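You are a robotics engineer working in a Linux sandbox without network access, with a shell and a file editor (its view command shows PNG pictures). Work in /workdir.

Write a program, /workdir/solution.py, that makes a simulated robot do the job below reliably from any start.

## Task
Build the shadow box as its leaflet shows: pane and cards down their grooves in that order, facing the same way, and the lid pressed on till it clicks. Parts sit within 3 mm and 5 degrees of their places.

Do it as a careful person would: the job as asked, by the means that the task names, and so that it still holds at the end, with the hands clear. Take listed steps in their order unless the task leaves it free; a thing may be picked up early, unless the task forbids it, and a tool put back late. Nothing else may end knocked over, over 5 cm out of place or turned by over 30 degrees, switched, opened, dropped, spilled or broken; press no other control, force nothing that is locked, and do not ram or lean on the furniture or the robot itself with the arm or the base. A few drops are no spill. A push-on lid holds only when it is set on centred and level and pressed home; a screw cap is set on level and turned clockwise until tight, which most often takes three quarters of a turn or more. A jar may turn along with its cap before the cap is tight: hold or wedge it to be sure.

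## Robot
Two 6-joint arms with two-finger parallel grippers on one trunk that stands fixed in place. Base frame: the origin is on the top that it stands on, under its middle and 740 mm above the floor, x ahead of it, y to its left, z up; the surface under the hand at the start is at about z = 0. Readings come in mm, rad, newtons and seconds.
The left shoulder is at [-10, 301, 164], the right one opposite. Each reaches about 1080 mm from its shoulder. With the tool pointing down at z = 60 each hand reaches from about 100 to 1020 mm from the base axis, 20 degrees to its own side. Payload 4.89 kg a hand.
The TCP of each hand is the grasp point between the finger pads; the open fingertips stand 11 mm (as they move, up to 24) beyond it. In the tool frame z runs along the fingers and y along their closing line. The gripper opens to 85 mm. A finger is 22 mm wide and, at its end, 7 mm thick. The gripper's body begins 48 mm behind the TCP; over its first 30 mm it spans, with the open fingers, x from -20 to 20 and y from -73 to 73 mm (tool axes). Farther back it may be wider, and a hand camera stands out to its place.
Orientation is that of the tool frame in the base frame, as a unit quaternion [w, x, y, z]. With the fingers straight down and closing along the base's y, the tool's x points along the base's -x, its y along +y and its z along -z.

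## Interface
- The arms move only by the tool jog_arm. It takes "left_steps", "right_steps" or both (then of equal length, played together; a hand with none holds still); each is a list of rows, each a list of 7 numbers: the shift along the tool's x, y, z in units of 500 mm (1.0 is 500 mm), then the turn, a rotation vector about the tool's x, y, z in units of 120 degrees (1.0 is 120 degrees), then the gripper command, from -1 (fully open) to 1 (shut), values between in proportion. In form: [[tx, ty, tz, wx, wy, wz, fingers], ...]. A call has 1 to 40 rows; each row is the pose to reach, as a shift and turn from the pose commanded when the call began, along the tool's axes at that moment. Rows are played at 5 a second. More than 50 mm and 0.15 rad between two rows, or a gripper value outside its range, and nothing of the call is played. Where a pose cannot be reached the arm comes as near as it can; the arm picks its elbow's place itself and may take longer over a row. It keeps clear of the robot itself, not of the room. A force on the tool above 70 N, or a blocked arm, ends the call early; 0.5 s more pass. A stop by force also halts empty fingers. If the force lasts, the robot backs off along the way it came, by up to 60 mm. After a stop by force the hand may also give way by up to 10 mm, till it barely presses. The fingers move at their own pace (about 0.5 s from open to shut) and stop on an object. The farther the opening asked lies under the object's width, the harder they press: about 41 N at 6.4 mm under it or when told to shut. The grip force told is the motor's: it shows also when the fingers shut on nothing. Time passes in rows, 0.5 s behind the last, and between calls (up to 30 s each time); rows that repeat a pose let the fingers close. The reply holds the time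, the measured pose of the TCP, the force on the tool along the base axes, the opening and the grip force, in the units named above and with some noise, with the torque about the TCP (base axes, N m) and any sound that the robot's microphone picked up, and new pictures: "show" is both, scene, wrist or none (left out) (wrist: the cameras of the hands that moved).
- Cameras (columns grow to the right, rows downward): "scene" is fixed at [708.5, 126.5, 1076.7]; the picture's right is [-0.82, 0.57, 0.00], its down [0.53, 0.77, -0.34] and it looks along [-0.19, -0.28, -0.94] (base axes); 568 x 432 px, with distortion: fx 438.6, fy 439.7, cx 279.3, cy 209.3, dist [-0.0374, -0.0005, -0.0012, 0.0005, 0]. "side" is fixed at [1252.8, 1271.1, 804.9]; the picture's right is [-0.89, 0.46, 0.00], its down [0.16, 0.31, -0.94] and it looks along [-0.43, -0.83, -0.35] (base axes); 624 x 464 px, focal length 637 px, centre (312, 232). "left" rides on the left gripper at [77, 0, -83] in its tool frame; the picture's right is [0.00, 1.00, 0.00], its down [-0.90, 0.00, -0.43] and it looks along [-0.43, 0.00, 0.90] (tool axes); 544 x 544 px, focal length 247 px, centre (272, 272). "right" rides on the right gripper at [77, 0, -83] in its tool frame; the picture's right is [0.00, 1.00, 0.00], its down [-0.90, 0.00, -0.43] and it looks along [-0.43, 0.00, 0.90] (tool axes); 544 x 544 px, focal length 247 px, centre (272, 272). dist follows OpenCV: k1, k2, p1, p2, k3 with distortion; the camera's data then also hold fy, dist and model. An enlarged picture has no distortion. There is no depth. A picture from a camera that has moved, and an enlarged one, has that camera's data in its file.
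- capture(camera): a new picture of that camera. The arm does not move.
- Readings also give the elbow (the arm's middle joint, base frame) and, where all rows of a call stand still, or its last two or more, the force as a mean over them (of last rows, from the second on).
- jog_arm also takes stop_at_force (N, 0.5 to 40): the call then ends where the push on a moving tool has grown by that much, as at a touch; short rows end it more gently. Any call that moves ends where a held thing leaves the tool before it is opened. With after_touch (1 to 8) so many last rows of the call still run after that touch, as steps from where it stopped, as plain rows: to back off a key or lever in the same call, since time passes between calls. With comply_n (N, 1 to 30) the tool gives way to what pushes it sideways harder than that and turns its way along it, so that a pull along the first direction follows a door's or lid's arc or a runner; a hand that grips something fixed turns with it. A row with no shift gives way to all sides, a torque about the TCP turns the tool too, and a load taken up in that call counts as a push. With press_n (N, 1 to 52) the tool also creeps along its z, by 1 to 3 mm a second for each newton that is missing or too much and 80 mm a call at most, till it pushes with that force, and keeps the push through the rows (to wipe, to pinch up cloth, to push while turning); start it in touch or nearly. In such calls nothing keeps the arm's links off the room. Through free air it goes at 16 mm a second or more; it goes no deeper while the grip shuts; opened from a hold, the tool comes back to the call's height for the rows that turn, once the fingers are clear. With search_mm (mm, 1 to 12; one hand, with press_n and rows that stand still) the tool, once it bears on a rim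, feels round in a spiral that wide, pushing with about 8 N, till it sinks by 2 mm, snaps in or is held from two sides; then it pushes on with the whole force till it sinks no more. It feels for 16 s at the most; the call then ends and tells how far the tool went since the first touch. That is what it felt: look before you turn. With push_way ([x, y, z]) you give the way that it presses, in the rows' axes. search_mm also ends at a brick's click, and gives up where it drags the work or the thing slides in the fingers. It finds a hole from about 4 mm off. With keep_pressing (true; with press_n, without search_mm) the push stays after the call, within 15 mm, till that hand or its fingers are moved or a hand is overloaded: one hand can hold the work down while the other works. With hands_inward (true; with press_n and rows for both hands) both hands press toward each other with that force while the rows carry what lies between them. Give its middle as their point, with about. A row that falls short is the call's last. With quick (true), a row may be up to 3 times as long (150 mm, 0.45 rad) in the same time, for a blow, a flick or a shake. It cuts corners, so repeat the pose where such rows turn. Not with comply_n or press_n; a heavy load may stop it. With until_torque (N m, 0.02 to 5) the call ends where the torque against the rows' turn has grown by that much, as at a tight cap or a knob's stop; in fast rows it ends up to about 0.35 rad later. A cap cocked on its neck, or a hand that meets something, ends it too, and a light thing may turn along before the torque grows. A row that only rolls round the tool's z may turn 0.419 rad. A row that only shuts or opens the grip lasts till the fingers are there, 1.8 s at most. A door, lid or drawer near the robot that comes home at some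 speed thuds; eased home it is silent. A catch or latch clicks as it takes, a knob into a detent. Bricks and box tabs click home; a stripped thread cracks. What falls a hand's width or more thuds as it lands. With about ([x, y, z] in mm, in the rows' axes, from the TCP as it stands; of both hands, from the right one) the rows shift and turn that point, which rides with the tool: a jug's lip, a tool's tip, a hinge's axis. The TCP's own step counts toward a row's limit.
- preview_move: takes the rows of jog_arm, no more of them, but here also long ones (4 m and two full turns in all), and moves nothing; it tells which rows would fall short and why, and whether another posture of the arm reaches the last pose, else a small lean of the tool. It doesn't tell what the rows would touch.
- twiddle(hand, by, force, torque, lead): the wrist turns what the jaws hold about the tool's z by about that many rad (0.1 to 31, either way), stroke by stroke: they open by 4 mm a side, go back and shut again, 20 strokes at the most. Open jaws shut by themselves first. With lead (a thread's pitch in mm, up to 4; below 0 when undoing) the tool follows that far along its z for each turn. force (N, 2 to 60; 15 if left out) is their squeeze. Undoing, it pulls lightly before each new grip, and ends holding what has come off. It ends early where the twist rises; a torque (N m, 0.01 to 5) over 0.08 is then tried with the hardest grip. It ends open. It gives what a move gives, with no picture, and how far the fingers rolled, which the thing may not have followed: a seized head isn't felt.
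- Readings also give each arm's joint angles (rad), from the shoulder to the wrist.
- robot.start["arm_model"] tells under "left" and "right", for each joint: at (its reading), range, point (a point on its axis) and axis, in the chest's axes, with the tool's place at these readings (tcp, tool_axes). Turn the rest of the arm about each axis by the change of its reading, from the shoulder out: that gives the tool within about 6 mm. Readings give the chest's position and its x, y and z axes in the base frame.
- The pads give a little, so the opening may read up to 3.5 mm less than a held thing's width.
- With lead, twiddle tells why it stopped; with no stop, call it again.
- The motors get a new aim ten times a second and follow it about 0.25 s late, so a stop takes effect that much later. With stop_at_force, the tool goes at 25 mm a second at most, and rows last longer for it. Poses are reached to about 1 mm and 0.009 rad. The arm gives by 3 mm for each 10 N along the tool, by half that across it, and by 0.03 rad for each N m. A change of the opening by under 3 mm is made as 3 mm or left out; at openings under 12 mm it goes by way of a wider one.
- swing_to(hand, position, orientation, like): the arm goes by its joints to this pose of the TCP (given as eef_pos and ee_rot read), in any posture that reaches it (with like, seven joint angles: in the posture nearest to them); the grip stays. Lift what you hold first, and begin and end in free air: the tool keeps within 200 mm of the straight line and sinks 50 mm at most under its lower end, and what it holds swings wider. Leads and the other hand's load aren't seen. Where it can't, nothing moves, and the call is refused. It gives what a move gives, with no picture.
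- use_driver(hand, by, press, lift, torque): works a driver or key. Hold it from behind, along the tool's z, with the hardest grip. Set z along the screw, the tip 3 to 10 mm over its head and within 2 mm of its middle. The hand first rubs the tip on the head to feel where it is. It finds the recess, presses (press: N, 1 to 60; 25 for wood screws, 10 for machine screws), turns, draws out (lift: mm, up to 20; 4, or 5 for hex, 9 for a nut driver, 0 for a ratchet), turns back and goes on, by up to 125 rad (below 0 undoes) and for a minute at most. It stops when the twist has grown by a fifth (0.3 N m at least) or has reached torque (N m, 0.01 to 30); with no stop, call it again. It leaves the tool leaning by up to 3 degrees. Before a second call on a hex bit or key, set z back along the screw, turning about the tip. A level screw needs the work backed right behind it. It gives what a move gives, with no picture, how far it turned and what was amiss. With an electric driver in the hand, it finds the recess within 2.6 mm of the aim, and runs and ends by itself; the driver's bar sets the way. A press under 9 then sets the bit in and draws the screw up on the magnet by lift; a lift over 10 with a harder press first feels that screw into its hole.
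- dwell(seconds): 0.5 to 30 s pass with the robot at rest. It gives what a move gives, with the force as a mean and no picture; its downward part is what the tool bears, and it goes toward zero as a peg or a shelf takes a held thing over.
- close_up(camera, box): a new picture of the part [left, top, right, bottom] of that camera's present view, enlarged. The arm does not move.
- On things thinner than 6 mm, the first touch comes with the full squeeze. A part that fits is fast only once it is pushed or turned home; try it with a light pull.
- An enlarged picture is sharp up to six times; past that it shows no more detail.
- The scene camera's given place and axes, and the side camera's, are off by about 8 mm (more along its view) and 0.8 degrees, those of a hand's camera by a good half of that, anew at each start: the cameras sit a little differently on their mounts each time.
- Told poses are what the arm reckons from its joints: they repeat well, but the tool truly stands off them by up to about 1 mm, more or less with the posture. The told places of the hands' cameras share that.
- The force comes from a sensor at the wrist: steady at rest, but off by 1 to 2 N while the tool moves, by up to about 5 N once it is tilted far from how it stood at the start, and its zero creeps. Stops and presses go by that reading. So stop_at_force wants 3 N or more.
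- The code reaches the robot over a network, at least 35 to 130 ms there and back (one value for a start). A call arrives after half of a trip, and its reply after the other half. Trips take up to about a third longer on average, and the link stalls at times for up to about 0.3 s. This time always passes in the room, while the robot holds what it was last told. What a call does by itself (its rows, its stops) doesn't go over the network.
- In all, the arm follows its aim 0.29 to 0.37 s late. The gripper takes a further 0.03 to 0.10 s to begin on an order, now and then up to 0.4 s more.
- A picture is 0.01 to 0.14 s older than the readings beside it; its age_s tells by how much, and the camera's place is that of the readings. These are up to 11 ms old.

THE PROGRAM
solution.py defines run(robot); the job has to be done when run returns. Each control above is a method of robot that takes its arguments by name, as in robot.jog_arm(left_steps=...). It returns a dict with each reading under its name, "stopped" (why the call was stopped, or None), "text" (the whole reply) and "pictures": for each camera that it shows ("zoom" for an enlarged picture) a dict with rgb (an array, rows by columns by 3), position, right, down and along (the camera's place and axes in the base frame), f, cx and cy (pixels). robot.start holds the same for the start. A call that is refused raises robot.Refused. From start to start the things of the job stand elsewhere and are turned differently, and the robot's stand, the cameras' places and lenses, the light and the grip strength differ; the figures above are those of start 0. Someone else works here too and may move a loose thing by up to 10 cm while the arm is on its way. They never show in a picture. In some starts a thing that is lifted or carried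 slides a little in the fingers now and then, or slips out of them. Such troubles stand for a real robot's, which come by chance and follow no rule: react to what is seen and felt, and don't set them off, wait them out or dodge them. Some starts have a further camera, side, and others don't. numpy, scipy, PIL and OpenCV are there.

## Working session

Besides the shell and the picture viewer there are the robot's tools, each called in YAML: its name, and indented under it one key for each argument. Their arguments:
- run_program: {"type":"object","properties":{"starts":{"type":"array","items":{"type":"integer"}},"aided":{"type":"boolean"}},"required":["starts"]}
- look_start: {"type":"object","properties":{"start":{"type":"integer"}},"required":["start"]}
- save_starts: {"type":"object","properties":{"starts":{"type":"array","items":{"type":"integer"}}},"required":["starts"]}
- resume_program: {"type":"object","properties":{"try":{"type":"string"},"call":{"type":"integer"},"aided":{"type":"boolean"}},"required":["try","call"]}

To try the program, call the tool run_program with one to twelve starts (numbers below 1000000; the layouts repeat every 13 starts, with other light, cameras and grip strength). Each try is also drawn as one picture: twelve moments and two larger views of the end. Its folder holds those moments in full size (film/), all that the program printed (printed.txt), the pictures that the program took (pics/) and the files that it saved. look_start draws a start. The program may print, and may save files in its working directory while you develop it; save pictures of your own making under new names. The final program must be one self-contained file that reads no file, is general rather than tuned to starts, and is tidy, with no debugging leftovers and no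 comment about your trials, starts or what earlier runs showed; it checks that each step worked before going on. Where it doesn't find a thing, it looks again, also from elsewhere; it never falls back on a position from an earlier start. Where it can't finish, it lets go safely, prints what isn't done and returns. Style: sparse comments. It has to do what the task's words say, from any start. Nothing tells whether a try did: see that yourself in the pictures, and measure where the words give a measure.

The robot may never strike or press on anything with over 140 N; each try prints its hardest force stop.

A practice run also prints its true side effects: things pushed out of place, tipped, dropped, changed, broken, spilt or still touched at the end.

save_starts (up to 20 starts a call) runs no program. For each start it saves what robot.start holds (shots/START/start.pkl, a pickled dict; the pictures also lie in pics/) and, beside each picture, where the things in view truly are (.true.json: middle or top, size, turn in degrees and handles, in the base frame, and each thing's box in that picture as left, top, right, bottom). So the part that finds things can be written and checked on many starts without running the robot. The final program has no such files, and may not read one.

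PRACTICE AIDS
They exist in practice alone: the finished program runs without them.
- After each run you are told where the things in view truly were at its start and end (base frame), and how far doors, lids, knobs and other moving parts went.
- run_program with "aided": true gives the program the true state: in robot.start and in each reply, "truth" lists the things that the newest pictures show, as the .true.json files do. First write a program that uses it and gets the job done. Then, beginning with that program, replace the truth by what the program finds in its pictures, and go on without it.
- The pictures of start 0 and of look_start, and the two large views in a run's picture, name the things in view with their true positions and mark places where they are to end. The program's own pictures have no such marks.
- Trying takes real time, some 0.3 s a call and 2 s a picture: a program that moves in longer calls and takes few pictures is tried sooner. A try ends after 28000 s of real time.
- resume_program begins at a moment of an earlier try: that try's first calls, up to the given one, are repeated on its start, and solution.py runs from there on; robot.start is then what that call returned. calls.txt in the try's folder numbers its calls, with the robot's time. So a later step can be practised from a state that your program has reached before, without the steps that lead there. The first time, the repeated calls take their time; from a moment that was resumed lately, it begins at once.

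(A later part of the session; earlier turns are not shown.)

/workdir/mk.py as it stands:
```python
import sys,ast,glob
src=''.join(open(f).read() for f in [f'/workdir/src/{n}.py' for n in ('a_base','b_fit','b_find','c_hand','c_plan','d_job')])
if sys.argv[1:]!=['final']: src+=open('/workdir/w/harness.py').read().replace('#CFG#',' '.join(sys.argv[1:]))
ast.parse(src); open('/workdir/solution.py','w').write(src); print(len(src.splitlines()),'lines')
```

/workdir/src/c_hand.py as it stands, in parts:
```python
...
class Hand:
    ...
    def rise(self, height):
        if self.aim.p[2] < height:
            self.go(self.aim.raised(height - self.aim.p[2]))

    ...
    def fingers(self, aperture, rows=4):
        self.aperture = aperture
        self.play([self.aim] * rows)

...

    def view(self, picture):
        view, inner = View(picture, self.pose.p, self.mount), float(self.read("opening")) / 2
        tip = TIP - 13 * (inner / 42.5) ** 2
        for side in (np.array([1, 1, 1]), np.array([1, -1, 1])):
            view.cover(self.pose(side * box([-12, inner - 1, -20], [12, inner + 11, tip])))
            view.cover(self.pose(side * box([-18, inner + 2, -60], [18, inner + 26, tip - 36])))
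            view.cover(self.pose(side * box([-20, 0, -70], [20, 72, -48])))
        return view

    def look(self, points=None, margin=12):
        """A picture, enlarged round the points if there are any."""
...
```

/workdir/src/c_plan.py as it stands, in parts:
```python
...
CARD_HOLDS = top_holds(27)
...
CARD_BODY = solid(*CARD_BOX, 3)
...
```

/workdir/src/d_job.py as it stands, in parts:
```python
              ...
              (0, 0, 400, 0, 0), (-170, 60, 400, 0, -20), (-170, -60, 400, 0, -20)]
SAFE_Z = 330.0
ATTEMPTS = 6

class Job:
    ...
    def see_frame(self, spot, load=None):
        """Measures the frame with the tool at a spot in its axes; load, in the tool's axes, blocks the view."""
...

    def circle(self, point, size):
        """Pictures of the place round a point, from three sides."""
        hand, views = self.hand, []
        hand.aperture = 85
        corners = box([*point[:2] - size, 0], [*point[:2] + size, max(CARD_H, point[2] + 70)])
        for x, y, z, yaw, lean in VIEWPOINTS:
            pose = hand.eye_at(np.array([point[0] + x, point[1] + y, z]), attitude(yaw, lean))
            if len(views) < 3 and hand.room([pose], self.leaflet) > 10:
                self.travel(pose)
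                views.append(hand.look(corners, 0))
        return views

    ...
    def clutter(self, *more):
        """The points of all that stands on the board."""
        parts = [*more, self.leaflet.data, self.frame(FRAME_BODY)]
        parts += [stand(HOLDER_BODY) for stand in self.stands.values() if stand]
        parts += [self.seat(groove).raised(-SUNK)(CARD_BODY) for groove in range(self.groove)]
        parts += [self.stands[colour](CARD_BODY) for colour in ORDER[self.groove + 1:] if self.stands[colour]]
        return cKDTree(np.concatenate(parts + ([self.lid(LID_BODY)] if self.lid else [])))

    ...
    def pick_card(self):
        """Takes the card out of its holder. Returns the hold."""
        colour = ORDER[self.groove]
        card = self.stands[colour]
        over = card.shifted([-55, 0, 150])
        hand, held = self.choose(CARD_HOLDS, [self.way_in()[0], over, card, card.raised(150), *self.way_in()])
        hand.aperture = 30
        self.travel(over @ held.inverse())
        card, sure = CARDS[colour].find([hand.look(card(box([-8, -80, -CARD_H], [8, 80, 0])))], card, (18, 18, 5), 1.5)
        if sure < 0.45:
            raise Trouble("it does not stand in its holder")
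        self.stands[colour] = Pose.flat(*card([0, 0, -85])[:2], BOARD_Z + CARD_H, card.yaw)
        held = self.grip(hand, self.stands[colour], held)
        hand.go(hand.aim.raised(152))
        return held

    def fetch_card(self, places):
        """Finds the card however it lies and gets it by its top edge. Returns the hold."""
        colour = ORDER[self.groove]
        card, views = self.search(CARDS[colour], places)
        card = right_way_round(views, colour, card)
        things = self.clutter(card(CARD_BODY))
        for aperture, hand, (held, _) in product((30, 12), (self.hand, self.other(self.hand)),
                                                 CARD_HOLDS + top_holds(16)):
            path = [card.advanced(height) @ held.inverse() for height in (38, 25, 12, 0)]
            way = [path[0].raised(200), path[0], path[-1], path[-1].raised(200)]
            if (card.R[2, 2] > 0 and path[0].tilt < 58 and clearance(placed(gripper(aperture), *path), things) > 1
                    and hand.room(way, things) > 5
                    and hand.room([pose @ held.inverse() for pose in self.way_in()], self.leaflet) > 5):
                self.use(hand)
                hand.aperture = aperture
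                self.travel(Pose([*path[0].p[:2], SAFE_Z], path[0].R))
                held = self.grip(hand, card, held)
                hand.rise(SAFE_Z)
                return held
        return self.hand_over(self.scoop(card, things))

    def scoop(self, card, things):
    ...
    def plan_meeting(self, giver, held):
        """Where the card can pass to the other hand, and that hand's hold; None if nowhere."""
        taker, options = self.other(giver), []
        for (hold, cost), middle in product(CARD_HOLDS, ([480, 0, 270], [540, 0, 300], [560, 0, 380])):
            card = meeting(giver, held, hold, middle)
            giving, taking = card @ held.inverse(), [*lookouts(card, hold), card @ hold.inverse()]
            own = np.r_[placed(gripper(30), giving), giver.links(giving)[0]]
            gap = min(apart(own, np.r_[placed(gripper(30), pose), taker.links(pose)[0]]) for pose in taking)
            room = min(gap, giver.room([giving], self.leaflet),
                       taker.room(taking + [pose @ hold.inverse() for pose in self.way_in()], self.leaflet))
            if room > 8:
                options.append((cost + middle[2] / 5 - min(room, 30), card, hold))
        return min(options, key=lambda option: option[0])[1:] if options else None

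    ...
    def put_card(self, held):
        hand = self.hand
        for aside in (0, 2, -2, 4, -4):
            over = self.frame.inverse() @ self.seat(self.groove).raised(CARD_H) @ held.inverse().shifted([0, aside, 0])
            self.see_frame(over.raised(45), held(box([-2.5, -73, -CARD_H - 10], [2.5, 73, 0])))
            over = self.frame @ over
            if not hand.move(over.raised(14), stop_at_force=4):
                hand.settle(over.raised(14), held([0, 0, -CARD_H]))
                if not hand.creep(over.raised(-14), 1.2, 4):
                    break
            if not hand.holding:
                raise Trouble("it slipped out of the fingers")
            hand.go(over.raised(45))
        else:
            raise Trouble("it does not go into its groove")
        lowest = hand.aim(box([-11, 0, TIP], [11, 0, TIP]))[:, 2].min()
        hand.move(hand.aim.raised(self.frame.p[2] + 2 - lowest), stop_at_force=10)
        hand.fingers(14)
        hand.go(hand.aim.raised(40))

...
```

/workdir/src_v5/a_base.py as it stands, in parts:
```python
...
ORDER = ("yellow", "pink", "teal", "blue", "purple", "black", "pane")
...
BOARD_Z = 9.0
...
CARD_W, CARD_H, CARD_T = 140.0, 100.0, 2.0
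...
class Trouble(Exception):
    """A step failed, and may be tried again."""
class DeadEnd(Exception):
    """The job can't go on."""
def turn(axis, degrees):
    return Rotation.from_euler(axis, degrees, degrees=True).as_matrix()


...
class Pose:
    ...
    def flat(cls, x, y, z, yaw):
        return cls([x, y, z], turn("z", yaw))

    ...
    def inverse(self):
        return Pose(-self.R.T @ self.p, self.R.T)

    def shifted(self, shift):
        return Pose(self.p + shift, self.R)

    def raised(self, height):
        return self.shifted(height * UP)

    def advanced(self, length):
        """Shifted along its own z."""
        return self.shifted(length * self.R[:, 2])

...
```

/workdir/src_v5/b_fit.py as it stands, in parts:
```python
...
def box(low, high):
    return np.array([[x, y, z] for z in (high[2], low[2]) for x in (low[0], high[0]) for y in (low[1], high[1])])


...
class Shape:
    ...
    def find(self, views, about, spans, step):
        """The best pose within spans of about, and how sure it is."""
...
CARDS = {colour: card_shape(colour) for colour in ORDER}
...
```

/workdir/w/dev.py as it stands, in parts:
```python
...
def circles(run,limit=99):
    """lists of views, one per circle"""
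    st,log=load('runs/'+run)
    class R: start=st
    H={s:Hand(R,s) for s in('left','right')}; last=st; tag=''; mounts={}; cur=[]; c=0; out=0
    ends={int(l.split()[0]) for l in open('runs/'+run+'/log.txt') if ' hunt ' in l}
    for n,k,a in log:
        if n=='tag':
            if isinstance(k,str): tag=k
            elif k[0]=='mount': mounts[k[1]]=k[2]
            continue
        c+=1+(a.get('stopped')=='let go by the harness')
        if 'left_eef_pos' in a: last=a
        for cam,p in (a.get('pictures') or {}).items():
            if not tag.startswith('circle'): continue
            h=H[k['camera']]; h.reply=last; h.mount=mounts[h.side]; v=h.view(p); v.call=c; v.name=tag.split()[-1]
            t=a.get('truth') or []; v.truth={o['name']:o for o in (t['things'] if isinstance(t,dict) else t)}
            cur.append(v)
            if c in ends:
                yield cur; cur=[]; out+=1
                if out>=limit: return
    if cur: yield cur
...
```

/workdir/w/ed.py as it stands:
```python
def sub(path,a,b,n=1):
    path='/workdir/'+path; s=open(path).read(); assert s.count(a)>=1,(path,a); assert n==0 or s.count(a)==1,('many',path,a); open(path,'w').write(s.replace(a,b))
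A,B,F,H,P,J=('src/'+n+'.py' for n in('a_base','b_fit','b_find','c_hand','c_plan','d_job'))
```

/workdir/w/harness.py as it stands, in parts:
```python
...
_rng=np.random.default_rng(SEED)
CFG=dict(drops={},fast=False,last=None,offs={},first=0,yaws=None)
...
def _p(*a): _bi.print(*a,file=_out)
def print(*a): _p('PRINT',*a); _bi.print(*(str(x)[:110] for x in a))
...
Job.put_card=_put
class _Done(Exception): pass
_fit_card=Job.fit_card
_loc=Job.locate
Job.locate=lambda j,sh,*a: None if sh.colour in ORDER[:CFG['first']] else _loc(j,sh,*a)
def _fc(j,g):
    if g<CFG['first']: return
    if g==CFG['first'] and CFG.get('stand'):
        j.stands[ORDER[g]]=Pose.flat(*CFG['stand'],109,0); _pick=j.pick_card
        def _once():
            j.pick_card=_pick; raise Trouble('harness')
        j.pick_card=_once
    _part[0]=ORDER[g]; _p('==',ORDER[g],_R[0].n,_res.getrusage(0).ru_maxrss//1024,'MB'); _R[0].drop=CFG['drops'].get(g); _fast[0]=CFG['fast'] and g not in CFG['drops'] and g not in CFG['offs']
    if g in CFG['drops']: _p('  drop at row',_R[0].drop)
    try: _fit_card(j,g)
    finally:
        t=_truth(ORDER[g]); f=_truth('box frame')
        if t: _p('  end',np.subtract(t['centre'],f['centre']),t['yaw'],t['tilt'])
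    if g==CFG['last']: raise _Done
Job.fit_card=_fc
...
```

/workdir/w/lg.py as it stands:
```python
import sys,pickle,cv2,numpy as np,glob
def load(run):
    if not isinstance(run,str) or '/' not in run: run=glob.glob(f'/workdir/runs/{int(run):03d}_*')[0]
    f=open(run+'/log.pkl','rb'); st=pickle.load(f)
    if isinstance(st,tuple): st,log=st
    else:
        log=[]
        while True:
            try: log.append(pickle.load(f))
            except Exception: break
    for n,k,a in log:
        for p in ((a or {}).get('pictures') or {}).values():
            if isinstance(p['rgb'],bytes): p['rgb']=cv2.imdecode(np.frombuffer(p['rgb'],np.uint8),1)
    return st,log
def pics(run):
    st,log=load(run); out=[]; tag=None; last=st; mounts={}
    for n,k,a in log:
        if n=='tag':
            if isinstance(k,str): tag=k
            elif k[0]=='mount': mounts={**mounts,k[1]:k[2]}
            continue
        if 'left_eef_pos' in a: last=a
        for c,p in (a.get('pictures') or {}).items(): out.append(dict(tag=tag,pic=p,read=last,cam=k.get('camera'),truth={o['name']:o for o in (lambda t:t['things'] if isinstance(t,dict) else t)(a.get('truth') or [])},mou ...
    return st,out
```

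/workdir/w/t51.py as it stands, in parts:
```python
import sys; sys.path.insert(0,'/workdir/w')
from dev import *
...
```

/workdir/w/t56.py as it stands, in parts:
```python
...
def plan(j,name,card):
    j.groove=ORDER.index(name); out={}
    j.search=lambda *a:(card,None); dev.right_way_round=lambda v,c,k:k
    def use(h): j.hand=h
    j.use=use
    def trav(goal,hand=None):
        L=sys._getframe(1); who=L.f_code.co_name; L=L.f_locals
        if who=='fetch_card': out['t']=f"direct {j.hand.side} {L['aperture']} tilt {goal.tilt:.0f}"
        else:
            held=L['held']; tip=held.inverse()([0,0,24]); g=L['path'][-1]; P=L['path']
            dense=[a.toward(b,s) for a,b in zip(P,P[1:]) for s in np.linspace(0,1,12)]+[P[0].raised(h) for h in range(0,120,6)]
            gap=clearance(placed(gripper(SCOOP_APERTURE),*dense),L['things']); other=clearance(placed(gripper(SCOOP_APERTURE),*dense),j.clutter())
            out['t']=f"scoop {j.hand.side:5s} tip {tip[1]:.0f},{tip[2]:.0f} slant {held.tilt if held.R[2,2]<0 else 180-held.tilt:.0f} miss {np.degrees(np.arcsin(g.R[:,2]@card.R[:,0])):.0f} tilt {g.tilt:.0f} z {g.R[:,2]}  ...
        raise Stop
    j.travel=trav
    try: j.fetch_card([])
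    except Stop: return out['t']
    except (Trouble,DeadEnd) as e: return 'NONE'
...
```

```bash
cd /workdir && python3 - <<'E'
import sys; sys.path.insert(0,'/workdir/w')
from ed import *
sub(J,"product(CARD_HOLDS, ([480, 0, 270], [540, 0, 300], [560, 0, 380])):","product(CARD_HOLDS, MEETINGS):")
sub(J,"SAFE_Z = 330.0\n","MEETINGS = [(480, 0, 270), (540, 0, 300), (490, 100, 310), (490, -100, 310), (560, 0, 380)]\nSAFE_Z = 330.0\n")
E
PYTHONPATH=$PYTHONPATH:w python3 w/t56.py all 0,1,2,3,4,5,6 > w/cov1.txt & PYTHONPATH=$PYTHONPATH:w python3 w/t56.py all 7,8,9,10,11,12 > w/cov2.txt; wait; cat w/cov1.txt w/cov2.txt | grep '##\|NONE\|black  -1\|of\|gap [01]\.' | cut -c1-150
```

```text
## 0 leaflet y -20 x 197 frame y -50.0
  black  -1 flat  scoop right tip 60,-90 slant 105 miss -45 tilt 45 z [-0.18 -0.68 -0.71] gap 2.2 others 2.4 7.3s
## 1 leaflet y -114 x 205 frame y -50.0
  black  -1 flat  scoop left  tip 63,-93 slant 135 miss -45 tilt 45 z [-0.5  -0.5  -0.71] gap 2.4 others 2.4 7.3s
## 2 leaflet y -114 x 206 frame y -100.0
  blue    1 slope scoop right tip 59,-94 slant 120 miss 45 tilt 41 z [ 0.22 -0.61 -0.76] gap 1.3 others 1.3 4.4s
  black  -1 flat  scoop left  tip 63,-93 slant 135 miss -45 tilt 45 z [-0.5  -0.5  -0.71] gap 2.4 others 2.4 7.4s
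## 3 leaflet y -2 x 195 frame y 100.0
  pink   -1 slope scoop left  tip 59,-94 slant 120 miss -36 tilt 49 z [-0.29 -0.7  -0.65] gap 1.5 others 1.5 3.0s
  black  -1 flat  scoop right tip -60,-71 slant 75 miss -45 tilt 45 z [ 0.18  0.68 -0.71] gap 2.2 others 2.4 4.2s
## 4 leaflet y 76 x 212 frame y 50.0
  purple -1 flat  scoop left  tip -61,-12 slant 60 miss -45 tilt 45 z [ 0.35  0.61 -0.71] gap 1.6 others 2.4 6.7s
  black  -1 flat  scoop right tip -60,-71 slant 75 miss -45 tilt 45 z [ 0.18  0.68 -0.71] gap 2.2 others 2.4 4.3s
## 5 leaflet y 11 x 185 frame y 100.0
  black  -1 flat  scoop right tip -60,-71 slant 75 miss -45 tilt 45 z [ 0.18  0.68 -0.71] gap 2.2 others 2.4 4.1s
  pane    1 slope scoop left  tip -63,-86 slant 135 miss 45 tilt 38 z [ 0.37  0.5  -0.79] gap 0.8 others 1.1 6.8s
## 6 leaflet y -15 x 203 frame y 0.0
  black  -1 flat  scoop left  tip -66,-9 slant 22 miss -45 tilt 45 z [ 0.66  0.26 -0.71] gap 2.4 others 2.4 6.5s
0 of 98
## 7 leaflet y -1 x 182 frame y -50.0
  yellow -1 slope scoop right tip 64,-89 slant 150 miss -45 tilt 36 z [-0.48 -0.35 -0.81] gap 1.2 others 1.2 3.3s
  black  -1 flat  scoop right tip -60,-10 slant 75 miss -45 tilt 45 z [ 0.18  0.68 -0.71] gap 2.2 others 2.4 3.8s
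## 8 leaflet y 105 x 206 frame y 50.0
  pink    1 flat+ scoop left  tip -61,-88 slant 120 miss 45 tilt 45 z [ 0.35  0.61 -0.71] gap 1.6 others 2.4 4.4s
  pink   -1 slope scoop left  tip -60,-84 slant 90 miss -45 tilt 46 z [ 0.13  0.71 -0.7 ] gap 0.5 others 0.5 4.3s
  purple -1 flat  scoop left  tip -61,-12 slant 60 miss -45 tilt 45 z [ 0.35  0.61 -0.71] gap 1.6 others 2.4 7.2s
  black  -1 flat  scoop right tip -60,-71 slant 75 miss -45 tilt 45 z [ 0.18  0.68 -0.71] gap 2.2 others 2.4 4.2s
## 9 leaflet y -38 x 190 frame y 0.0
  black  -1 flat  scoop right tip 63,-7 slant 45 miss -45 tilt 45 z [ 0.5  -0.5  -0.71] gap 2.4 others 2.4 5.1s
## 10 leaflet y 27 x 195 frame y 100.0
  black  -1 flat  scoop right tip -60,-71 slant 75 miss -45 tilt 45 z [ 0.18  0.68 -0.71] gap 2.2 others 2.4 4.3s
  pane    1 slope scoop left  tip -59,-94 slant 120 miss 45 tilt 41 z [ 0.22  0.61 -0.76] gap 1.3 others 1.3 4.7s
## 11 leaflet y -56 x 204 frame y 50.0
  blue    1 slope scoop right tip 61,-91 slant 135 miss 45 tilt 38 z [ 0.37 -0.5  -0.79] gap 1.4 others 1.4 4.2s
  black  -1 flat  scoop left  tip -64,-8 slant 38 miss -45 tilt 45 z [ 0.56  0.44 -0.71] gap 2.4 others 2.4 5.4s
## 12 leaflet y -74 x 195 frame y -100.0
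  teal    1 lean  scoop left  tip 60,-45 slant 38 miss 9 tilt 55 z [-0.54 -0.61 -0.58] gap 0.2 others 0.2 7.0s
  black  -1 flat  scoop left  tip 63,-93 slant 135 miss -45 tilt 45 z [-0.5  -0.5  -0.71] gap 2.4 others 2.4 7.3s
0 of 84
```

```bash
cd /workdir && python3 - <<'E'
import sys; sys.path.insert(0,'/workdir/w')
from ed import *
sub(J,"""        card, sure = CARDS[colour].find([hand.look(card(box([-8, -80, -CARD_H], [8, 80, 0])))], card, (18, 18, 5), 1.5)
        if sure < 0.45:
            raise Trouble("it does not stand in its holder")
        self.stands[colour] = Pose.flat(*card([0, 0, -85])[:2], BOARD_Z + CARD_H, card.yaw)
""","""        if not self.see_stand(colour, [hand.look(card(box([-8, -80, -CARD_H], [8, 80, 0])))]):
            raise Trouble("it does not stand in its holder")
""")
sub(J,'''    def circle(self, point, size):''','''    def see_stand(self, colour, views):
        """Measures a card in its holder. Returns whether the pictures show it there."""
        card, sure = CARDS[colour].find(views, self.stands[colour], (18, 18, 5), 1.5)
        if sure > 0.45:
            self.stands[colour] = Pose.flat(*card([0, 0, -85])[:2], BOARD_Z + CARD_H, card.yaw)
        return sure > 0.45

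    def circle(self, point, size):''')
sub(J,"""        things = self.clutter(card(CARD_BODY))
        for aperture""","""        for other in ORDER[self.groove + 1:]:
            if self.stands[other] and np.linalg.norm(self.stands[other].p - card([0, 0, -CARD_H / 2])) < 150:
                self.see_stand(other, views)
        things = self.clutter(card(CARD_BODY))
        for aperture""")
sub(J,"""                hand.rise(SAFE_Z)
                return held
        raise DeadEnd("the fingers can't""","""                hand.rise(SAFE_Z)
                hand.check_hold()
                return held
        raise DeadEnd("the fingers can't""")
sub(J,"""            if not hand.holding:
                raise Trouble("it slipped out of the fingers")
""","""            hand.check_hold()
""",0)
sub(H,"""    def view(self, picture):""","""    def check_hold(self):
        if not self.holding:
            raise Trouble("it slipped out of the fingers")

    def view(self, picture):""")
sub('w/harness.py',"class _Done(Exception): pass\n","""class _Done(Exception): pass
_pk_card=Job.pick_card
def _pick(j):
    way=CFG.get('topple',{}).pop(j.groove,None)
    if way is None: return _pk_card(j)
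    h0=Hand.go
    def go(h,*g,**k):
        if _sys._getframe(1).f_code.co_name=='pick_card': g=(h.aim.raised(24),)
        return h0(h,*g,**k)
    Hand.go=go
    try: held=_pk_card(j)
    finally: Hand.go=h0
    h=j.hand; s=j.stands[ORDER[j.groove]]; u=_rng.uniform
    foot=s.shifted([np.sign(way)*u(-6,-3),u(-5,5),-100+17.5]); card=foot@Pose([0,0,0],turn('z',u(-3,3))@turn('y',12*np.sign(way)))@Pose([0,0,100],np.eye(3))
    _p('  topple',way); h.go(card@held.inverse()); h.fingers(24); h.go((card.advanced(45))@held.inverse(),step=10); _fast[0]=False
    raise Trouble('toppled by the harness')
Job.pick_card=_pick
""")
sub('w/harness.py',"_fast[0]=CFG['fast'] and g not in CFG['drops']","_fast[0]=CFG['fast'] and g not in CFG.get('topple',{}) and g not in CFG['drops']")
sub('w/t56.py',"j.search=lambda *a:(card,None);","j.search=lambda *a:(card,None); j.see_stand=lambda *a:0;")
E
cat > w/t59.py <<'E'
from dev import *
import glob,os
for d in sorted(glob.glob('runs/01[2-9]_*')):
    run=d[5:]
    if not os.path.exists(d+'/log.txt'): continue
    for k,V in enumerate(circles(run)):
        if k%2==0 or V[0].name=='lid': continue
        T={}
        for v in V: T.update(v.truth)
        me=[o for n,o in T.items() if V[0].name in n]
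        if not me: continue
        for c in ORDER[ORDER.index(V[0].name)+1:]:
            o=[o for n,o in T.items() if c in n]
            if not o or o[0]['tilt']>5: continue
            o=o[0]; st=Pose.flat(o['centre'][0]+2,o['centre'][1]-3,109,0)
            if np.linalg.norm(st.p-me[0]['centre'])>150: continue
            card,sure=CARDS[c].find(V,st,(18,18,5),1.5)
            print(run,V[0].name,c,round(sure,2),card([0,0,-50])-o['centre'],round(card.yaw,1))
E
PYTHONPATH=$PYTHONPATH:w python3 w/t59.py; ls runs
```

```text
013_start125 yellow teal 0.64 [0.75 0.03 0.05] 0.1
013_start125 yellow teal 0.55 [ 0.95 -0.21  0.16] -0.4
013_start125 yellow teal 0.6 [ 1.02 -0.09  3.09] -0.8
013_start125 yellow teal 0.0 [-16.94 -23.64   0.02] -5.0
013_start125 yellow teal 0.78 [ 0.33 -0.31  0.15] -0.0
013_start125 yellow teal 0.78 [ 0.72 -0.07  0.12] 0.1
013_start125 yellow teal 0.25 [-3.15 -0.64 -0.56] -2.6
013_start125 yellow teal 0.79 [0.75 0.1  0.08] 0.1
013_start125 yellow teal 0.51 [ 0.32 -0.51  0.4 ] 0.1
013_start125 yellow teal 0.5 [ 0.58 -0.76 -0.04] 0.1
013_start125 yellow teal 0.59 [ 0.69 -0.2  -0.03] 0.2
013_start125 yellow teal 0.64 [ 0.14 -0.51 -0.28] 0.0
013_start125 yellow teal 0.0 [-16.94 -23.64   0.02] -5.0
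013_start125 yellow teal 0.66 [0.65 0.26 0.34] 0.1
013_start125 yellow teal 0.63 [0.78 0.15 0.06] 0.1
013_start125 yellow teal 0.82 [ 0.36 -0.46  0.78] 0.1
013_start125 yellow teal 0.8 [ 0.28 -0.23 -0.12] 0.1
013_start125 yellow teal 0.0 [-16.94 -23.64   0.02] -5.0
013_start125 yellow teal 0.85 [ 0.34 -0.26  0.33] 0.1
013_start125 yellow teal 0.0 [-16.94 -23.64   0.02] -5.0
013_start125 yellow teal 0.66 [ 0.44  0.31 -0.15] 0.1
013_start125 yellow teal 0.61 [0.73 0.14 0.42] 0.1
013_start125 yellow teal 0.82 [ 0.47 -0.56  0.46] 0.2
013_start125 yellow teal 0.84 [ 0.45 -0.36  0.36] -0.0
013_start125 yellow teal 0.0 [-16.94 -23.64   0.02] -5.0
013_start125 yellow teal 0.59 [ 0.82 -0.05 -0.92] -0.1
013_start125 yellow teal 0.18 [-0.81  6.44  0.02] -3.9
013_start125 yellow teal 0.76 [ 0.71 -0.1   0.08] 0.2
013_start125 yellow teal 0.54 [ 0.3  -0.47  0.29] 0.1
013_start125 yellow teal 0.55 [ 0.56 -0.86 -0.06] 0.2
013_start125 yellow teal 0.59 [ 0.67 -0.14 -0.14] 0.1
013_start125 yellow teal 0.64 [ 0.13 -0.2  -0.13] 0.0
013_start125 yellow teal 0.0 [-16.94 -23.64   0.02] -5.0
013_start126 yellow teal 0.73 [ 0.85  0.6  -0.82] 0.7
013_start126 pink purple 0.76 [ 0.57  0.89 -0.29] 0.5
013_start127 yellow teal 0.6 [ 0.16 -0.15  0.93] 0.5
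013_start128 yellow teal 0.75 [0.64 0.   0.17] -0.1
013_start128 yellow teal 0.54 [ 0.67 -0.06  0.64] -0.0
013_start128 yellow teal 0.72 [ 0.05  0.02 -0.4 ] -0.2
013_start128 yellow teal 0.84 [-0.18 -0.04 -0.37] -0.2
013_start128 pink purple 0.84 [-0.12 -0.15  0.13] -0.2
013_start128 pink purple 0.84 [ 0.02  0.03 -0.28] -0.2
014_start129 pink purple 0.75 [-0.43 -1.19 -0.51] -1.2
014_start130 teal black 0.66 [ 0.71 -0.49 -1.79] 0.7
014_start131 teal black 0.72 [ 0.14  0.01 -1.11] 0.3
014_start133 yellow teal 0.75 [-0.18 -0.32  1.28] 0.0
019_start201 teal blue 0.71 [-0.07 -0.84 -1.49] -0.3
019_start201 teal black 0.58 [ 0.26 -0.5   0.29] -0.1
002_start0
003_start0
004_start1
005_start1
006_start1
007_start1
007_start2
008_start0
008_start10
008_start2
009_start0
009_start10
010_start101
010_start102
010_start103
010_start104
010_start105
010_start106
010_start107
010_start108
010_start109
010_start110
010_start111
010_start112
011_start113
011_start114
011_start115
011_start116
011_start117
011_start118
011_start119
011_start120
011_start121
011_start122
011_start123
011_start124
012_start125
012_start126
012_start127
012_start128
013_start125
013_start126
013_start127
013_start128
014_start129
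014_start130
014_start131
014_start132
014_start133
015_start129
016_start201
016_start202
016_start203
016_start204
016_start205
016_start206
017_start201
018_start201
019_start201
```

```bash
cd /workdir && python3 mk.py "CFG.update(topple=dict(enumerate({1:(1,-1,1,-1,1,-1,1),2:(-1,1,1,1,-1,-1,1),6:(1,-1,1,1,1,-1,1),7:(-1,1,1,-1,-1,1,-1),11:(-1,-1,1,1,1,-1,-1),12:(1,1,1,-1,-1,-1,1)}[SEED%13])),last=6)"
```

```text
1440 lines
```

run_program:
  starts: [209,210,214,215,219,220]
  aided: true

```text
start 209: the program ran to its end; ended at 1109 s after 445 calls; force stops 0; side effects: none; picture: runs/020_start209/film.png
truly, at the start (base frame, mm): shadow box frame middle [445.0, -50.0, 70.0], turned 90.0 degrees; white rimmed pane middle [571.0, 170.0, 59.0], turned 90.0 degrees; black scenery card middle [501.0, -270.0, 59.0], turned 90.0 degrees; purple scenery card middle [471.0, 170.0, 59.0], turned 90.0 degrees; blue scenery card middle [580.0, -270.0, 59.0], turned 90.0 degrees; teal scenery card middle [420.0, -270.0, 59.0], turned 90.0 degrees; pink scenery card middle [370.0, 170.0, 59.0], turned 90.0 degrees; yellow scenery card middle [341.0, -270.0, 59.0], turned 90.0 degrees; shadow box lid middle [601.0, -54.0, 26.0], turned -76.0 degrees; shadow box board middle [470.0, -50.0, 13.0], turned 90.0 degrees; shadow box leaflet middle [183.0, -120.0, 133.0], turned 89.0 degrees
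truly, at the end (base frame, mm): shadow box frame middle [452.0, -60.0, 70.0], turned 94.0 degrees; white rimmed pane middle [574.0, 162.0, 59.0], turned 90.0 degrees; black scenery card middle [502.0, -277.0, 59.0], turned 90.0 degrees; purple scenery card middle [519.0, 167.0, 26.0], turned 91.0 degrees; blue scenery card middle [452.0, -59.0, 73.0], turned 94.0 degrees; teal scenery card middle [443.0, -61.0, 73.0], turned 94.0 degrees; pink scenery card middle [434.0, -60.0, 73.0], turned 94.0 degrees; yellow scenery card middle [425.0, -61.0, 73.0], turned 94.0 degrees; shadow box lid middle [603.0, -62.0, 26.0], turned -76.0 degrees
yellow: toppled by the harness
yellow: the left arm did not get through: stopped in row 3 (left hand): the arm was blocked (forearm on someth
yellow: the left arm did not get through: stopped in row 11 (left hand): the held thing left the tool; the com
yellow: the left arm did not get through: stopped in row 4 (left hand): the arm was blocked (forearm on someth
yellow: the fingers shut on nothing
pink: it does not stand in its holder
teal: toppled by the harness
blue: toppled by the harness
purple: toppled by the harness
Not done: purple, black, pane, lid. Stopped because the right arm did not get through: it fell short.

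start 210: the program ran to its end; ended at 653 s after 253 calls; force stops 0; side effects: none; picture: runs/020_start210/film.png
truly, at the start (base frame, mm): shadow box frame middle [445.0, -100.0, 70.0], turned 90.0 degrees; white rimmed pane middle [574.0, 97.0, 59.0], turned 90.0 degrees; black scenery card middle [502.0, -343.0, 59.0], turned 90.0 degrees; purple scenery card middle [474.0, 98.0, 59.0], turned 90.0 degrees; blue scenery card middle [581.0, -343.0, 59.0], turned 90.0 degrees; teal scenery card middle [421.0, -342.0, 59.0], turned 90.0 degrees; pink scenery card middle [373.0, 98.0, 59.0], turned 90.0 degrees; yellow scenery card middle [342.0, -342.0, 59.0], turned 90.0 degrees; shadow box lid middle [599.0, -148.0, 26.0], turned -60.0 degrees; shadow box leaflet middle [180.0, -116.0, 133.0], turned 88.0 degrees; shadow box board middle [472.0, -122.0, 13.0], turned 90.0 degrees
truly, at the end (base frame, mm): shadow box frame middle [445.0, -100.0, 70.0], turned 90.0 degrees; white rimmed pane middle [572.0, 97.0, 59.0], turned 90.0 degrees; black scenery card middle [503.0, -343.0, 59.0], turned 90.0 degrees; purple scenery card middle [472.0, 97.0, 59.0], turned 90.0 degrees; blue scenery card middle [581.0, -343.0, 59.0], turned 90.0 degrees; teal scenery card middle [450.0, -344.0, 26.0], turned 90.0 degrees; pink scenery card middle [427.0, -101.0, 73.0], turned 90.0 degrees; yellow scenery card middle [418.0, -102.0, 73.0], turned 90.0 degrees; shadow box lid middle [599.0, -148.0, 26.0], turned -60.0 degrees
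yellow: toppled by the harness
pink: toppled by the harness
teal: toppled by the harness
Not done: teal, blue, purple, black, pane, lid. Stopped because the left arm did not get through: it fell shor

start 214: the program ran to its end; ended at 446 s after 184 calls; force stops 0; side effects: none; picture: runs/020_start214/film.png
truly, at the start (base frame, mm): shadow box frame middle [445.0, 0.0, 70.0], turned 90.0 degrees; white rimmed pane middle [571.0, 220.0, 59.0], turned 90.0 degrees; black scenery card middle [501.0, -220.0, 59.0], turned 90.0 degrees; purple scenery card middle [472.0, 220.0, 59.0], turned 90.0 degrees; blue scenery card middle [580.0, -220.0, 59.0], turned 90.0 degrees; teal scenery card middle [420.0, -220.0, 59.0], turned 90.0 degrees; pink scenery card middle [370.0, 220.0, 59.0], turned 90.0 degrees; yellow scenery card middle [341.0, -220.0, 59.0], turned 90.0 degrees; shadow box lid middle [580.0, 0.0, 26.0], turned 90.0 degrees; shadow box board middle [470.0, 0.0, 13.0], turned 90.0 degrees
truly, at the end (base frame, mm): shadow box frame middle [445.0, -1.0, 70.0], turned 90.0 degrees; white rimmed pane middle [571.0, 219.0, 59.0], turned 90.0 degrees; black scenery card middle [500.0, -221.0, 59.0], turned 90.0 degrees; purple scenery card middle [471.0, 219.0, 59.0], turned 90.0 degrees; blue scenery card middle [580.0, -221.0, 59.0], turned 90.0 degrees; teal scenery card middle [448.0, -227.0, 26.0], turned 89.0 degrees; pink scenery card middle [427.0, -1.0, 73.0], turned 90.0 degrees; yellow scenery card middle [418.0, -2.0, 73.0], turned 90.0 degrees; shadow box lid middle [580.0, -1.0, 26.0], turned 90.0 degrees; shadow box board middle [470.0, -1.0, 13.0], turned 90.0 degrees; shadow box leaflet middle [183.0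, -13.0, 133.0], turned 87.0 degrees
yellow: toppled by the harness
pink: toppled by the harness
teal: toppled by the harness
Not done: teal, blue, purple, black, pane, lid. Stopped because the left arm did not get through: stopped in r
The hands could not be parked: the left arm did not get through: it fell short.

start 215: the program ran to its end; ended at 1467 s after 549 calls; force stops 0; side effects: none; picture: runs/020_start215/film.png
truly, at the start (base frame, mm): shadow box frame middle [445.0, -50.0, 70.0], turned 90.0 degrees; white rimmed pane middle [573.0, 144.0, 59.0], turned 90.0 degrees; black scenery card middle [502.0, -296.0, 59.0], turned 90.0 degrees; purple scenery card middle [473.0, 144.0, 59.0], turned 90.0 degrees; blue scenery card middle [581.0, -296.0, 59.0], turned 90.0 degrees; teal scenery card middle [421.0, -296.0, 59.0], turned 90.0 degrees; pink scenery card middle [372.0, 144.0, 59.0], turned 90.0 degrees; yellow scenery card middle [342.0, -296.0, 59.0], turned 90.0 degrees; shadow box lid middle [590.0, -45.0, 26.0], turned -58.0 degrees
truly, at the end (base frame, mm): shadow box frame middle [457.0, -46.0, 70.0], turned 86.0 degrees; white rimmed pane middle [483.0, -48.0, 73.0], turned 86.0 degrees; black scenery card middle [474.0, -48.0, 73.0], turned 86.0 degrees; purple scenery card middle [466.0, -47.0, 73.0], turned 86.0 degrees; blue scenery card middle [456.0, -45.0, 73.0], turned 86.0 degrees; teal scenery card middle [447.0, -45.0, 73.0], turned 86.0 degrees; pink scenery card middle [439.0, -44.0, 73.0], turned 86.0 degrees; yellow scenery card middle [429.0, -44.0, 73.0], turned 86.0 degrees; shadow box lid middle [594.0, -43.0, 26.0], turned -58.0 degrees; shadow box board middle [475.0, -75.0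, 13.0], turned 90.0 degrees; shadow box leaflet middle [182.0, -11.0, 133.0], turned 94.0 degrees
yellow: toppled by the harness
pink: toppled by the harness
pink: the right arm did not get through: it fell short
teal: toppled by the harness
blue: toppled by the harness
purple: toppled by the harness
black: the right arm did not get through: it fell short
pane: toppled by the harness

start 219: the program ran to its end; ended at 1320 s after 525 calls; force stops 0; side effects: none; picture: runs/020_start219/film.png
truly, at the start (base frame, mm): shadow box frame middle [445.0, 50.0, 70.0], turned 90.0 degrees; white rimmed pane middle [577.0, 280.0, 59.0], turned 90.0 degrees; black scenery card middle [506.0, -160.0, 59.0], turned 90.0 degrees; purple scenery card middle [477.0, 280.0, 59.0], turned 90.0 degrees; blue scenery card middle [585.0, -160.0, 59.0], turned 90.0 degrees; teal scenery card middle [425.0, -160.0, 59.0], turned 90.0 degrees; pink scenery card middle [376.0, 280.0, 59.0], turned 90.0 degrees; yellow scenery card middle [346.0, -160.0, 59.0], turned 90.0 degrees; shadow box lid middle [589.0, 93.0, 26.0], turned 98.0 degrees; shadow box leaflet middle [189.0, -56.0, 133.0], turned 90.0 degrees
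truly, at the end (base frame, mm): shadow box frame middle [451.0, 48.0, 70.0], turned 94.0 degrees; white rimmed pane middle [478.0, 49.0, 73.0], turned 94.0 degrees; black scenery card middle [469.0, 49.0, 73.0], turned 94.0 degrees; purple scenery card middle [460.0, 48.0, 73.0], turned 94.0 degrees; blue scenery card middle [451.0, 48.0, 73.0], turned 94.0 degrees; teal scenery card middle [442.0, 46.0, 73.0], turned 94.0 degrees; pink scenery card middle [433.0, 48.0, 73.0], turned 94.0 degrees; yellow scenery card middle [424.0, 47.0, 73.0], turned 94.0 degrees; shadow box lid middle [589.0, 93.0, 26.0], turned 98.0 degrees; shadow box board middle [475.0, 60.0, 13.0], turned 90.0 degrees; shadow box leaflet middle [185.0, -57.0, 133.0], turned 91.0 degrees
yellow: toppled by the harness
pink: toppled by the harness
teal: toppled by the harness
blue: toppled by the harness
purple: toppled by the harness
black: toppled by the harness
pane: toppled by the harness

start 220: the program ran to its end; ended at 1330 s after 547 calls; force stops 0; side effects: none; picture: runs/020_start220/film.png
truly, at the start (base frame, mm): shadow box frame middle [445.0, -100.0, 70.0], turned 90.0 degrees; white rimmed pane middle [582.0, 130.0, 59.0], turned 89.0 degrees; black scenery card middle [506.0, -309.0, 59.0], turned 89.0 degrees; purple scenery card middle [483.0, 132.0, 59.0], turned 89.0 degrees; blue scenery card middle [585.0, -310.0, 59.0], turned 89.0 degrees; teal scenery card middle [425.0, -307.0, 59.0], turned 89.0 degrees; pink scenery card middle [381.0, 133.0, 59.0], turned 89.0 degrees; yellow scenery card middle [346.0, -306.0, 59.0], turned 89.0 degrees; shadow box lid middle [614.0, -38.0, 26.0], turned 88.0 degrees; shadow box leaflet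 middle [175.0, -77.0, 133.0], turned 90.0 degrees
truly, at the end (base frame, mm): shadow box frame middle [446.0, -100.0, 70.0], turned 90.0 degrees; white rimmed pane middle [583.0, 131.0, 59.0], turned 89.0 degrees; black scenery card middle [446.0, -100.0, 73.0], turned 90.0 degrees; purple scenery card middle [481.0, 132.0, 59.0], turned 89.0 degrees; blue scenery card middle [531.0, -154.0, 21.0], turned 91.0 degrees; teal scenery card middle [437.0, -100.0, 73.0], turned 89.0 degrees; pink scenery card middle [428.0, -100.0, 73.0], turned 90.0 degrees; yellow scenery card middle [419.0, -99.0, 73.0], turned 90.0 degrees; shadow box lid middle [614.0, -38.0, 26.0], turned 89.0 degrees
yellow: toppled by the harness
pink: toppled by the harness
teal: toppled by the harness
teal: it could not be passed to the other hand
blue: toppled by the harness
blue: it does not go into its groove
blue: it does not go into its groove
blue: it does not go into its groove
Not done: blue, purple, black, pane, lid. Stopped because the right arm did not get through: stopped in row 6
```

```bash
cd /workdir; cat > w/lu.sh <<'E'
#!/bin/bash
# log without routine lines
for r in "$@"; do echo "#### $r"; sed -n '/^==/,$p' runs/$r/log.txt | grep -v 'chose\|see_frame.*sure 0.[6-9]\|strip\|slide\|see_stand.*sure 0.[5-9]\|grip .*off' | cut -c1-${W:-200} | sed -n "${R:-1,70}p"; done
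E
chmod +x w/lu.sh; w/lu.sh 020_start209
```

```text
#### 020_start209
== yellow 28 361 MB
  topple 1
PRINT yellow: toppled by the harness
  59 hunt yellow [ 319.8 -269.2   25.1] -125.4 sure 0.40 err [ 0.8 -0.2 -0.3] 54.6 tilt 90
  66 hunt yellow [ 319.6 -269.3   27.6] -155.1 sure 0.59 err [ 0.6 -0.3  1.7] 24.9 tilt 90
  lies n [0.0, 0.0, -1.0] up [1.0, 0.0, 0.0] corners [29. 29. 29. 29.]
   [moved] 70 pink scenery card [370.0, 170.0, 59.0] [371.0, 165.0, 59.0] 90.0 2
   [stop] 70 stopped in row 3 (left hand): the arm was blocked (forearm on something outside); the comm [354.9, -176.3, 68.5] [1.1, 1.2, -0.7] [-0.27, -0.01, -0.05]
PRINT yellow: the left arm did not get through: stopped in row 3 (left hand): the arm was blocked (forearm on something outside); the commanded pose is now the measured one
  87 hunt yellow [ 319.  -269.2   27.5] 142.0 sure 0.38 err [-0.  -0.   1.8] -38.0 tilt 90
  94 hunt yellow [ 319.1 -269.2   27.8] -111.0 sure 0.62 err [ 0.1 -0.1  1.9] 69.0 tilt 90
  lies n [0.0, 0.01, -1.0] up [1.0, 0.0, 0.0] corners [29. 30. 29. 28.]
   [moved] 98 pink scenery card [371.0, 165.0, 59.0] [374.0, 154.0, 63.0] 90.0 6
   [moved] 105 shadow box frame [445.0, -50.0, 70.0] [445.0, -53.0, 70.0] 90.0 0
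   [moved] 105 black scenery card [501.0, -270.0, 59.0] [502.0, -273.0, 59.0] 90.0 2
   [moved] 105 purple scenery card [471.0, 170.0, 59.0] [472.0, 167.0, 59.0] 90.0 2
   [moved] 105 pink scenery card [373.0, 154.0, 61.0] [374.0, 151.0, 61.0] 90.0 6
   [moved] 105 shadow box board [470.0, -50.0, 13.0] [470.0, -53.0, 13.0] 90.0 0
  shut 106 left [ 353.4 -198.3   49.4] [0.01, -0.71, -0.71] F [1.1 2.  0.7] open 4.8
   [moved] 107 pink scenery card [374.0, 151.0, 61.0] [368.0, 152.0, 59.0] 90.0 3
   [stop] 107 stopped in row 11 (left hand): the held thing left the tool; the commanded pose is now the [351.0, -197.4, 97.3] [1.0, 1.2, -0.7] [-0.26, -0.01, -0.03]
PRINT yellow: the left arm did not get through: stopped in row 11 (left hand): the held thing left the tool; the commanded pose is now the measured one
  124 hunt yellow [ 316.7 -281.    27.7] 151.6 sure 0.41 err [-0.3 -0.2  1.7] -29.4 tilt 90
  131 hunt yellow [ 317.6 -281.2   26.2] -177.3 sure 0.56 err [ 0.6 -0.4  0.9] 1.7 tilt 90
  lies n [0.01, 0.0, -1.0] up [1.0, 0.01, 0.01] corners [29. 29. 27. 27.]
  131 see_stand teal [ 424.6 -271.5  107.4] 0.1 sure 0.45 err [ 1.1  0.5 -1.6] 0.1 tilt 3
   [moved] 135 pink scenery card [368.0, 152.0, 59.0] [372.0, 132.0, 59.0] 90.0 3
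   [stop] 135 stopped in row 4 (left hand): the arm was blocked (forearm on something outside); the comm [352.8, -200.6, 65.0] [1.2, 1.4, -1.2] [-0.35, 0.02, -0.07]
PRINT yellow: the left arm did not get through: stopped in row 4 (left hand): the arm was blocked (forearm on something outside); the commanded pose is now the measured one
  152 hunt yellow [ 317.4 -280.8   25.6] -174.3 sure 0.37 err [ 0.4 -0.1  1.2] 4.7 tilt 90
  159 hunt yellow [ 316.6 -281.1   28. ] -121.1 sure 0.66 err [-0.4 -0.3  2.3] 57.9 tilt 90
  lies n [0.01, 0.01, -1.0] up [1.0, 0.02, 0.01] corners [29. 30. 30. 28.]
   [moved] 163 pink scenery card [372.0, 133.0, 59.0] [373.0, 129.0, 59.0] 90.0 3
   [moved] 170 shadow box frame [446.0, -55.0, 70.0] [447.0, -58.0, 70.0] 90.0 0
   [moved] 170 white rimmed pane [573.0, 165.0, 59.0] [574.0, 162.0, 59.0] 90.0 3
   [moved] 170 black scenery card [503.0, -275.0, 59.0] [504.0, -278.0, 59.0] 90.0 3
   [moved] 170 purple scenery card [473.0, 165.0, 59.0] [474.0, 162.0, 59.0] 90.0 3
   [moved] 170 blue scenery card [581.0, -275.0, 59.0] [582.0, -278.0, 59.0] 90.0 0
   [moved] 170 teal scenery card [423.0, -275.0, 59.0] [424.0, -278.0, 59.0] 90.0 3
   [moved] 170 pink scenery card [373.0, 128.0, 59.0] [374.0, 125.0, 59.0] 90.0 3
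   [moved] 170 shadow box lid [602.0, -59.0, 26.0] [603.0, -62.0, 26.0] -76.0 0
   [moved] 170 shadow box board [471.0, -55.0, 13.0] [472.0, -58.0, 13.0] 90.0 0
PRINT yellow: the fingers shut on nothing
   [moved] 175 pink scenery card [374.0, 125.0, 59.0] [372.0, 142.0, 59.0] 90.0 0
  188 hunt yellow [ 317.9 -299.3   28.4] -157.4 sure 0.33 err [-0.1  1.4  3.3] 21.6 tilt 90
   [moved] 189 shadow box leaflet [188.0, -119.0, 133.0] [193.0, -117.0, 133.0] 90.0 0
  195 hunt yellow [ 317.6 -300.3   28.3] -119.1 sure 0.64 err [-0.5  0.4  2.6] 59.9 tilt 90
  lies n [0.01, 0.01, -1.0] up [1.0, 0.01, 0.01] corners [29. 31. 30. 29.]
  195 see_stand teal [ 426.6 -277.1  109.6] -0.1 sure 0.46 err [0.7 0.9 0.7] -0.1 tilt 3
  shut 200 right [ 384.5 -225.7   44.4] [0.23, -0.78, -0.58] F [0.3 2.  2.7] open 8.5
  202 scooped right off [-0.6 -2.5 -2.5] tilt 99 tip [  0.   57.4 -28.6] tool z [0.23, -0.77, -0.59] grip 34.4 2.1
  207 hunt yellow [480.8  43.  293.2] 179.8 sure 0.83 err [-0.3  0.3  0.2] -0.2 tilt 59
  shut 210 left [480.6  37.8 290. ] [-0.0, -0.75, -0.67] F [ 0.5  1.4 -0.5] open 2.1
  end [-27.   1.   3.] 91.0 0
== pink 234 475 MB
  236 see_stand pink [371.4 151.  111.7] 0.3 sure 0.44 err [-0.6  9.   2.7] 0.3 tilt 0
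PRINT pink: it does not stand in its holder
  252 hunt pink [373.9 141.6 106.3] 0.4 sure 0.39 err [ 0.   0.7 -2.6] 0.4 tilt 0
  259 hunt pink [372.1 141.7 109.6] 0.5 sure 0.73 err [ 0.1 -0.3  0.6] 0.5 tilt 0
  lies n [1.0, 0.01, 0.0] up [-0.0, 0.0, 1.0] corners [110. 110.  10.  10.]
  end [-18.   0.   3.] 92.0 0
== teal 282 475 MB
  topple 1
PRINT teal: toppled by the harness
  309 hunt teal [ 501.8 -280.4   27.6] 12.4 sure 0.52 err [ 0.8 -0.4  1.1] 12.4 tilt 90
  316 hunt teal [ 501.1 -280.2   29. ] 65.0 sure 0.51 err [ 0.1 -0.3  2.7] 65.0 tilt 90
  lies n [0.01, 0.01, -1.0] up [1.0, 0.0, 0.01] corners [29. 31. 30. 29.]
  shut 327 right [ 400.5 -208.4   45. ] [0.37, -0.61, -0.7] F [0.5 1.9 1.5] open 9.2
  329 scooped right off [-1.4 -3.8 -1.5] tilt 110 tip [  0.   58.7 -93.5] tool z [0.36, -0.6, -0.71] grip 34.5 2.1
  334 hunt teal [492.6 145.2 327.3] 179.4 sure 0.88 err [ 0.  -0.4  0.7] 0.4 tilt 66
```

```bash
cd /workdir && w/lu.sh 020_start210 020_start214 | grep -v "hunt"
```

```text
#### 020_start210
== yellow 28 357 MB
   [moved] 29 shadow box leaflet [180.0, -116.0, 133.0] [184.0, -115.0, 133.0] 89.0 0
  topple -1
PRINT yellow: toppled by the harness
   [moved] 47 shadow box leaflet [184.0, -115.0, 133.0] [188.0, -114.0, 133.0] 90.0 0
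   [moved] 49 shadow box leaflet [188.0, -114.0, 133.0] [192.0, -113.0, 133.0] 90.0 0
  lies n [0.0, 0.0, 1.0] up [-0.96, 0.29, 0.0] corners [25. 25. 25. 25.]
   [moved] 121 pink scenery card [373.0, 97.0, 59.0] [374.0, 93.0, 63.0] 90.0 4
  shut 122 left [ 313.2 -252.8   44.6] [-0.21, -0.69, -0.7] F [-0.5  0.4  4. ] open 8.2
  124 scooped left off [ 0.1 -0.8 -1.3] tilt 90 tip [ 0. 60. -7.] tool z [-0.21, -0.68, -0.71] grip 25.5 2.0
  shut 132 right [489.9  65.3 341.7] [0.0, 0.78, -0.63] F [ 0.   1.1 -0.2] open 2.0
  end [-27.  -2.   3.] 90.0 0
== pink 150 465 MB
  topple 1
PRINT pink: toppled by the harness
  lies n [-0.0, 0.0, -1.0] up [1.0, 0.01, -0.0] corners [27. 28. 28. 27.]
  shut 191 left [378.2 163.2  43.2] [0.01, -0.7, -0.71] F [-0.8  3.6  3.8] open 8.8
  193 scooped left off [ 0.4 -2.6 -1.2] tilt 90 tip [  0.  60. -93.] tool z [0.01, -0.7, -0.71] grip 26.4 2.0
  shut 206 right [489.6  65.1 341. ] [-0.01, 0.65, -0.76] F [-0.5  1.1 -0.6] open 1.7
  end [-18.  -1.   3.] 90.0 0
== teal 223 468 MB
  topple 1
PRINT teal: toppled by the harness
  end [   5. -244.  -44.] 90.0 90
PRINT Not done: teal, blue, purple, black, pane, lid. Stopped because the left arm did not get through: it fell short.
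END 253 468 MB
#### 020_start214
== yellow 28 358 MB
  topple 1
PRINT yellow: toppled by the harness
  lies n [0.0, 0.0, -1.0] up [1.0, -0.0, 0.0] corners [26. 27. 26. 26.]
   [moved] 70 pink scenery card [370.0, 220.0, 59.0] [371.0, 209.0, 61.0] 90.0 2
   [moved] 77 pink scenery card [371.0, 207.0, 59.0] [372.0, 202.0, 62.0] 90.0 4
  shut 78 left [ 353.2 -148.8   47.7] [0.01, -0.71, -0.7] F [-1.1  0.3  1.3] open 5.9
   [moved] 79 pink scenery card [372.0, 202.0, 60.0] [368.0, 202.0, 59.0] 90.0 3
  80 scooped left off [-3.6 -3.4 -2.1] tilt 90 tip [  0.  60. -68.] tool z [0.0, -0.71, -0.71] grip 19.7 1.9
  shut 88 right [480.8 -34.1 297. ] [0.0, 0.76, -0.64] F [-2.4 -0.9  0.4] open 1.9
  end [-27.   0.   3.] 90.0 0
== pink 103 475 MB
  topple -1
PRINT pink: toppled by the harness
  lies n [0.98, -0.0, 0.21] up [-0.21, -0.0, 0.98] corners [119. 119.  21.  21.]
  end [-18.   0.   3.] 90.0 0
== teal 165 475 MB
  topple 1
PRINT teal: toppled by the harness
   [stop] 179 stopped in row 6 (left hand): the arm was blocked (upper arm on something outside); the co [447.6, -234.7, 312.5] [-0.5, -0.8, -1.0] [0.13, -0.03, -0.01]
  end [   3. -226.  -44.] 89.0 90
PRINT Not done: teal, blue, purple, black, pane, lid. Stopped because the left arm did not get through: stopped in row 6 (left hand): the arm was blocked (upper arm on something outside); the commande
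PRINT The hands could not be parked: the left arm did not get through: it fell short.
END 184 475 MB
```

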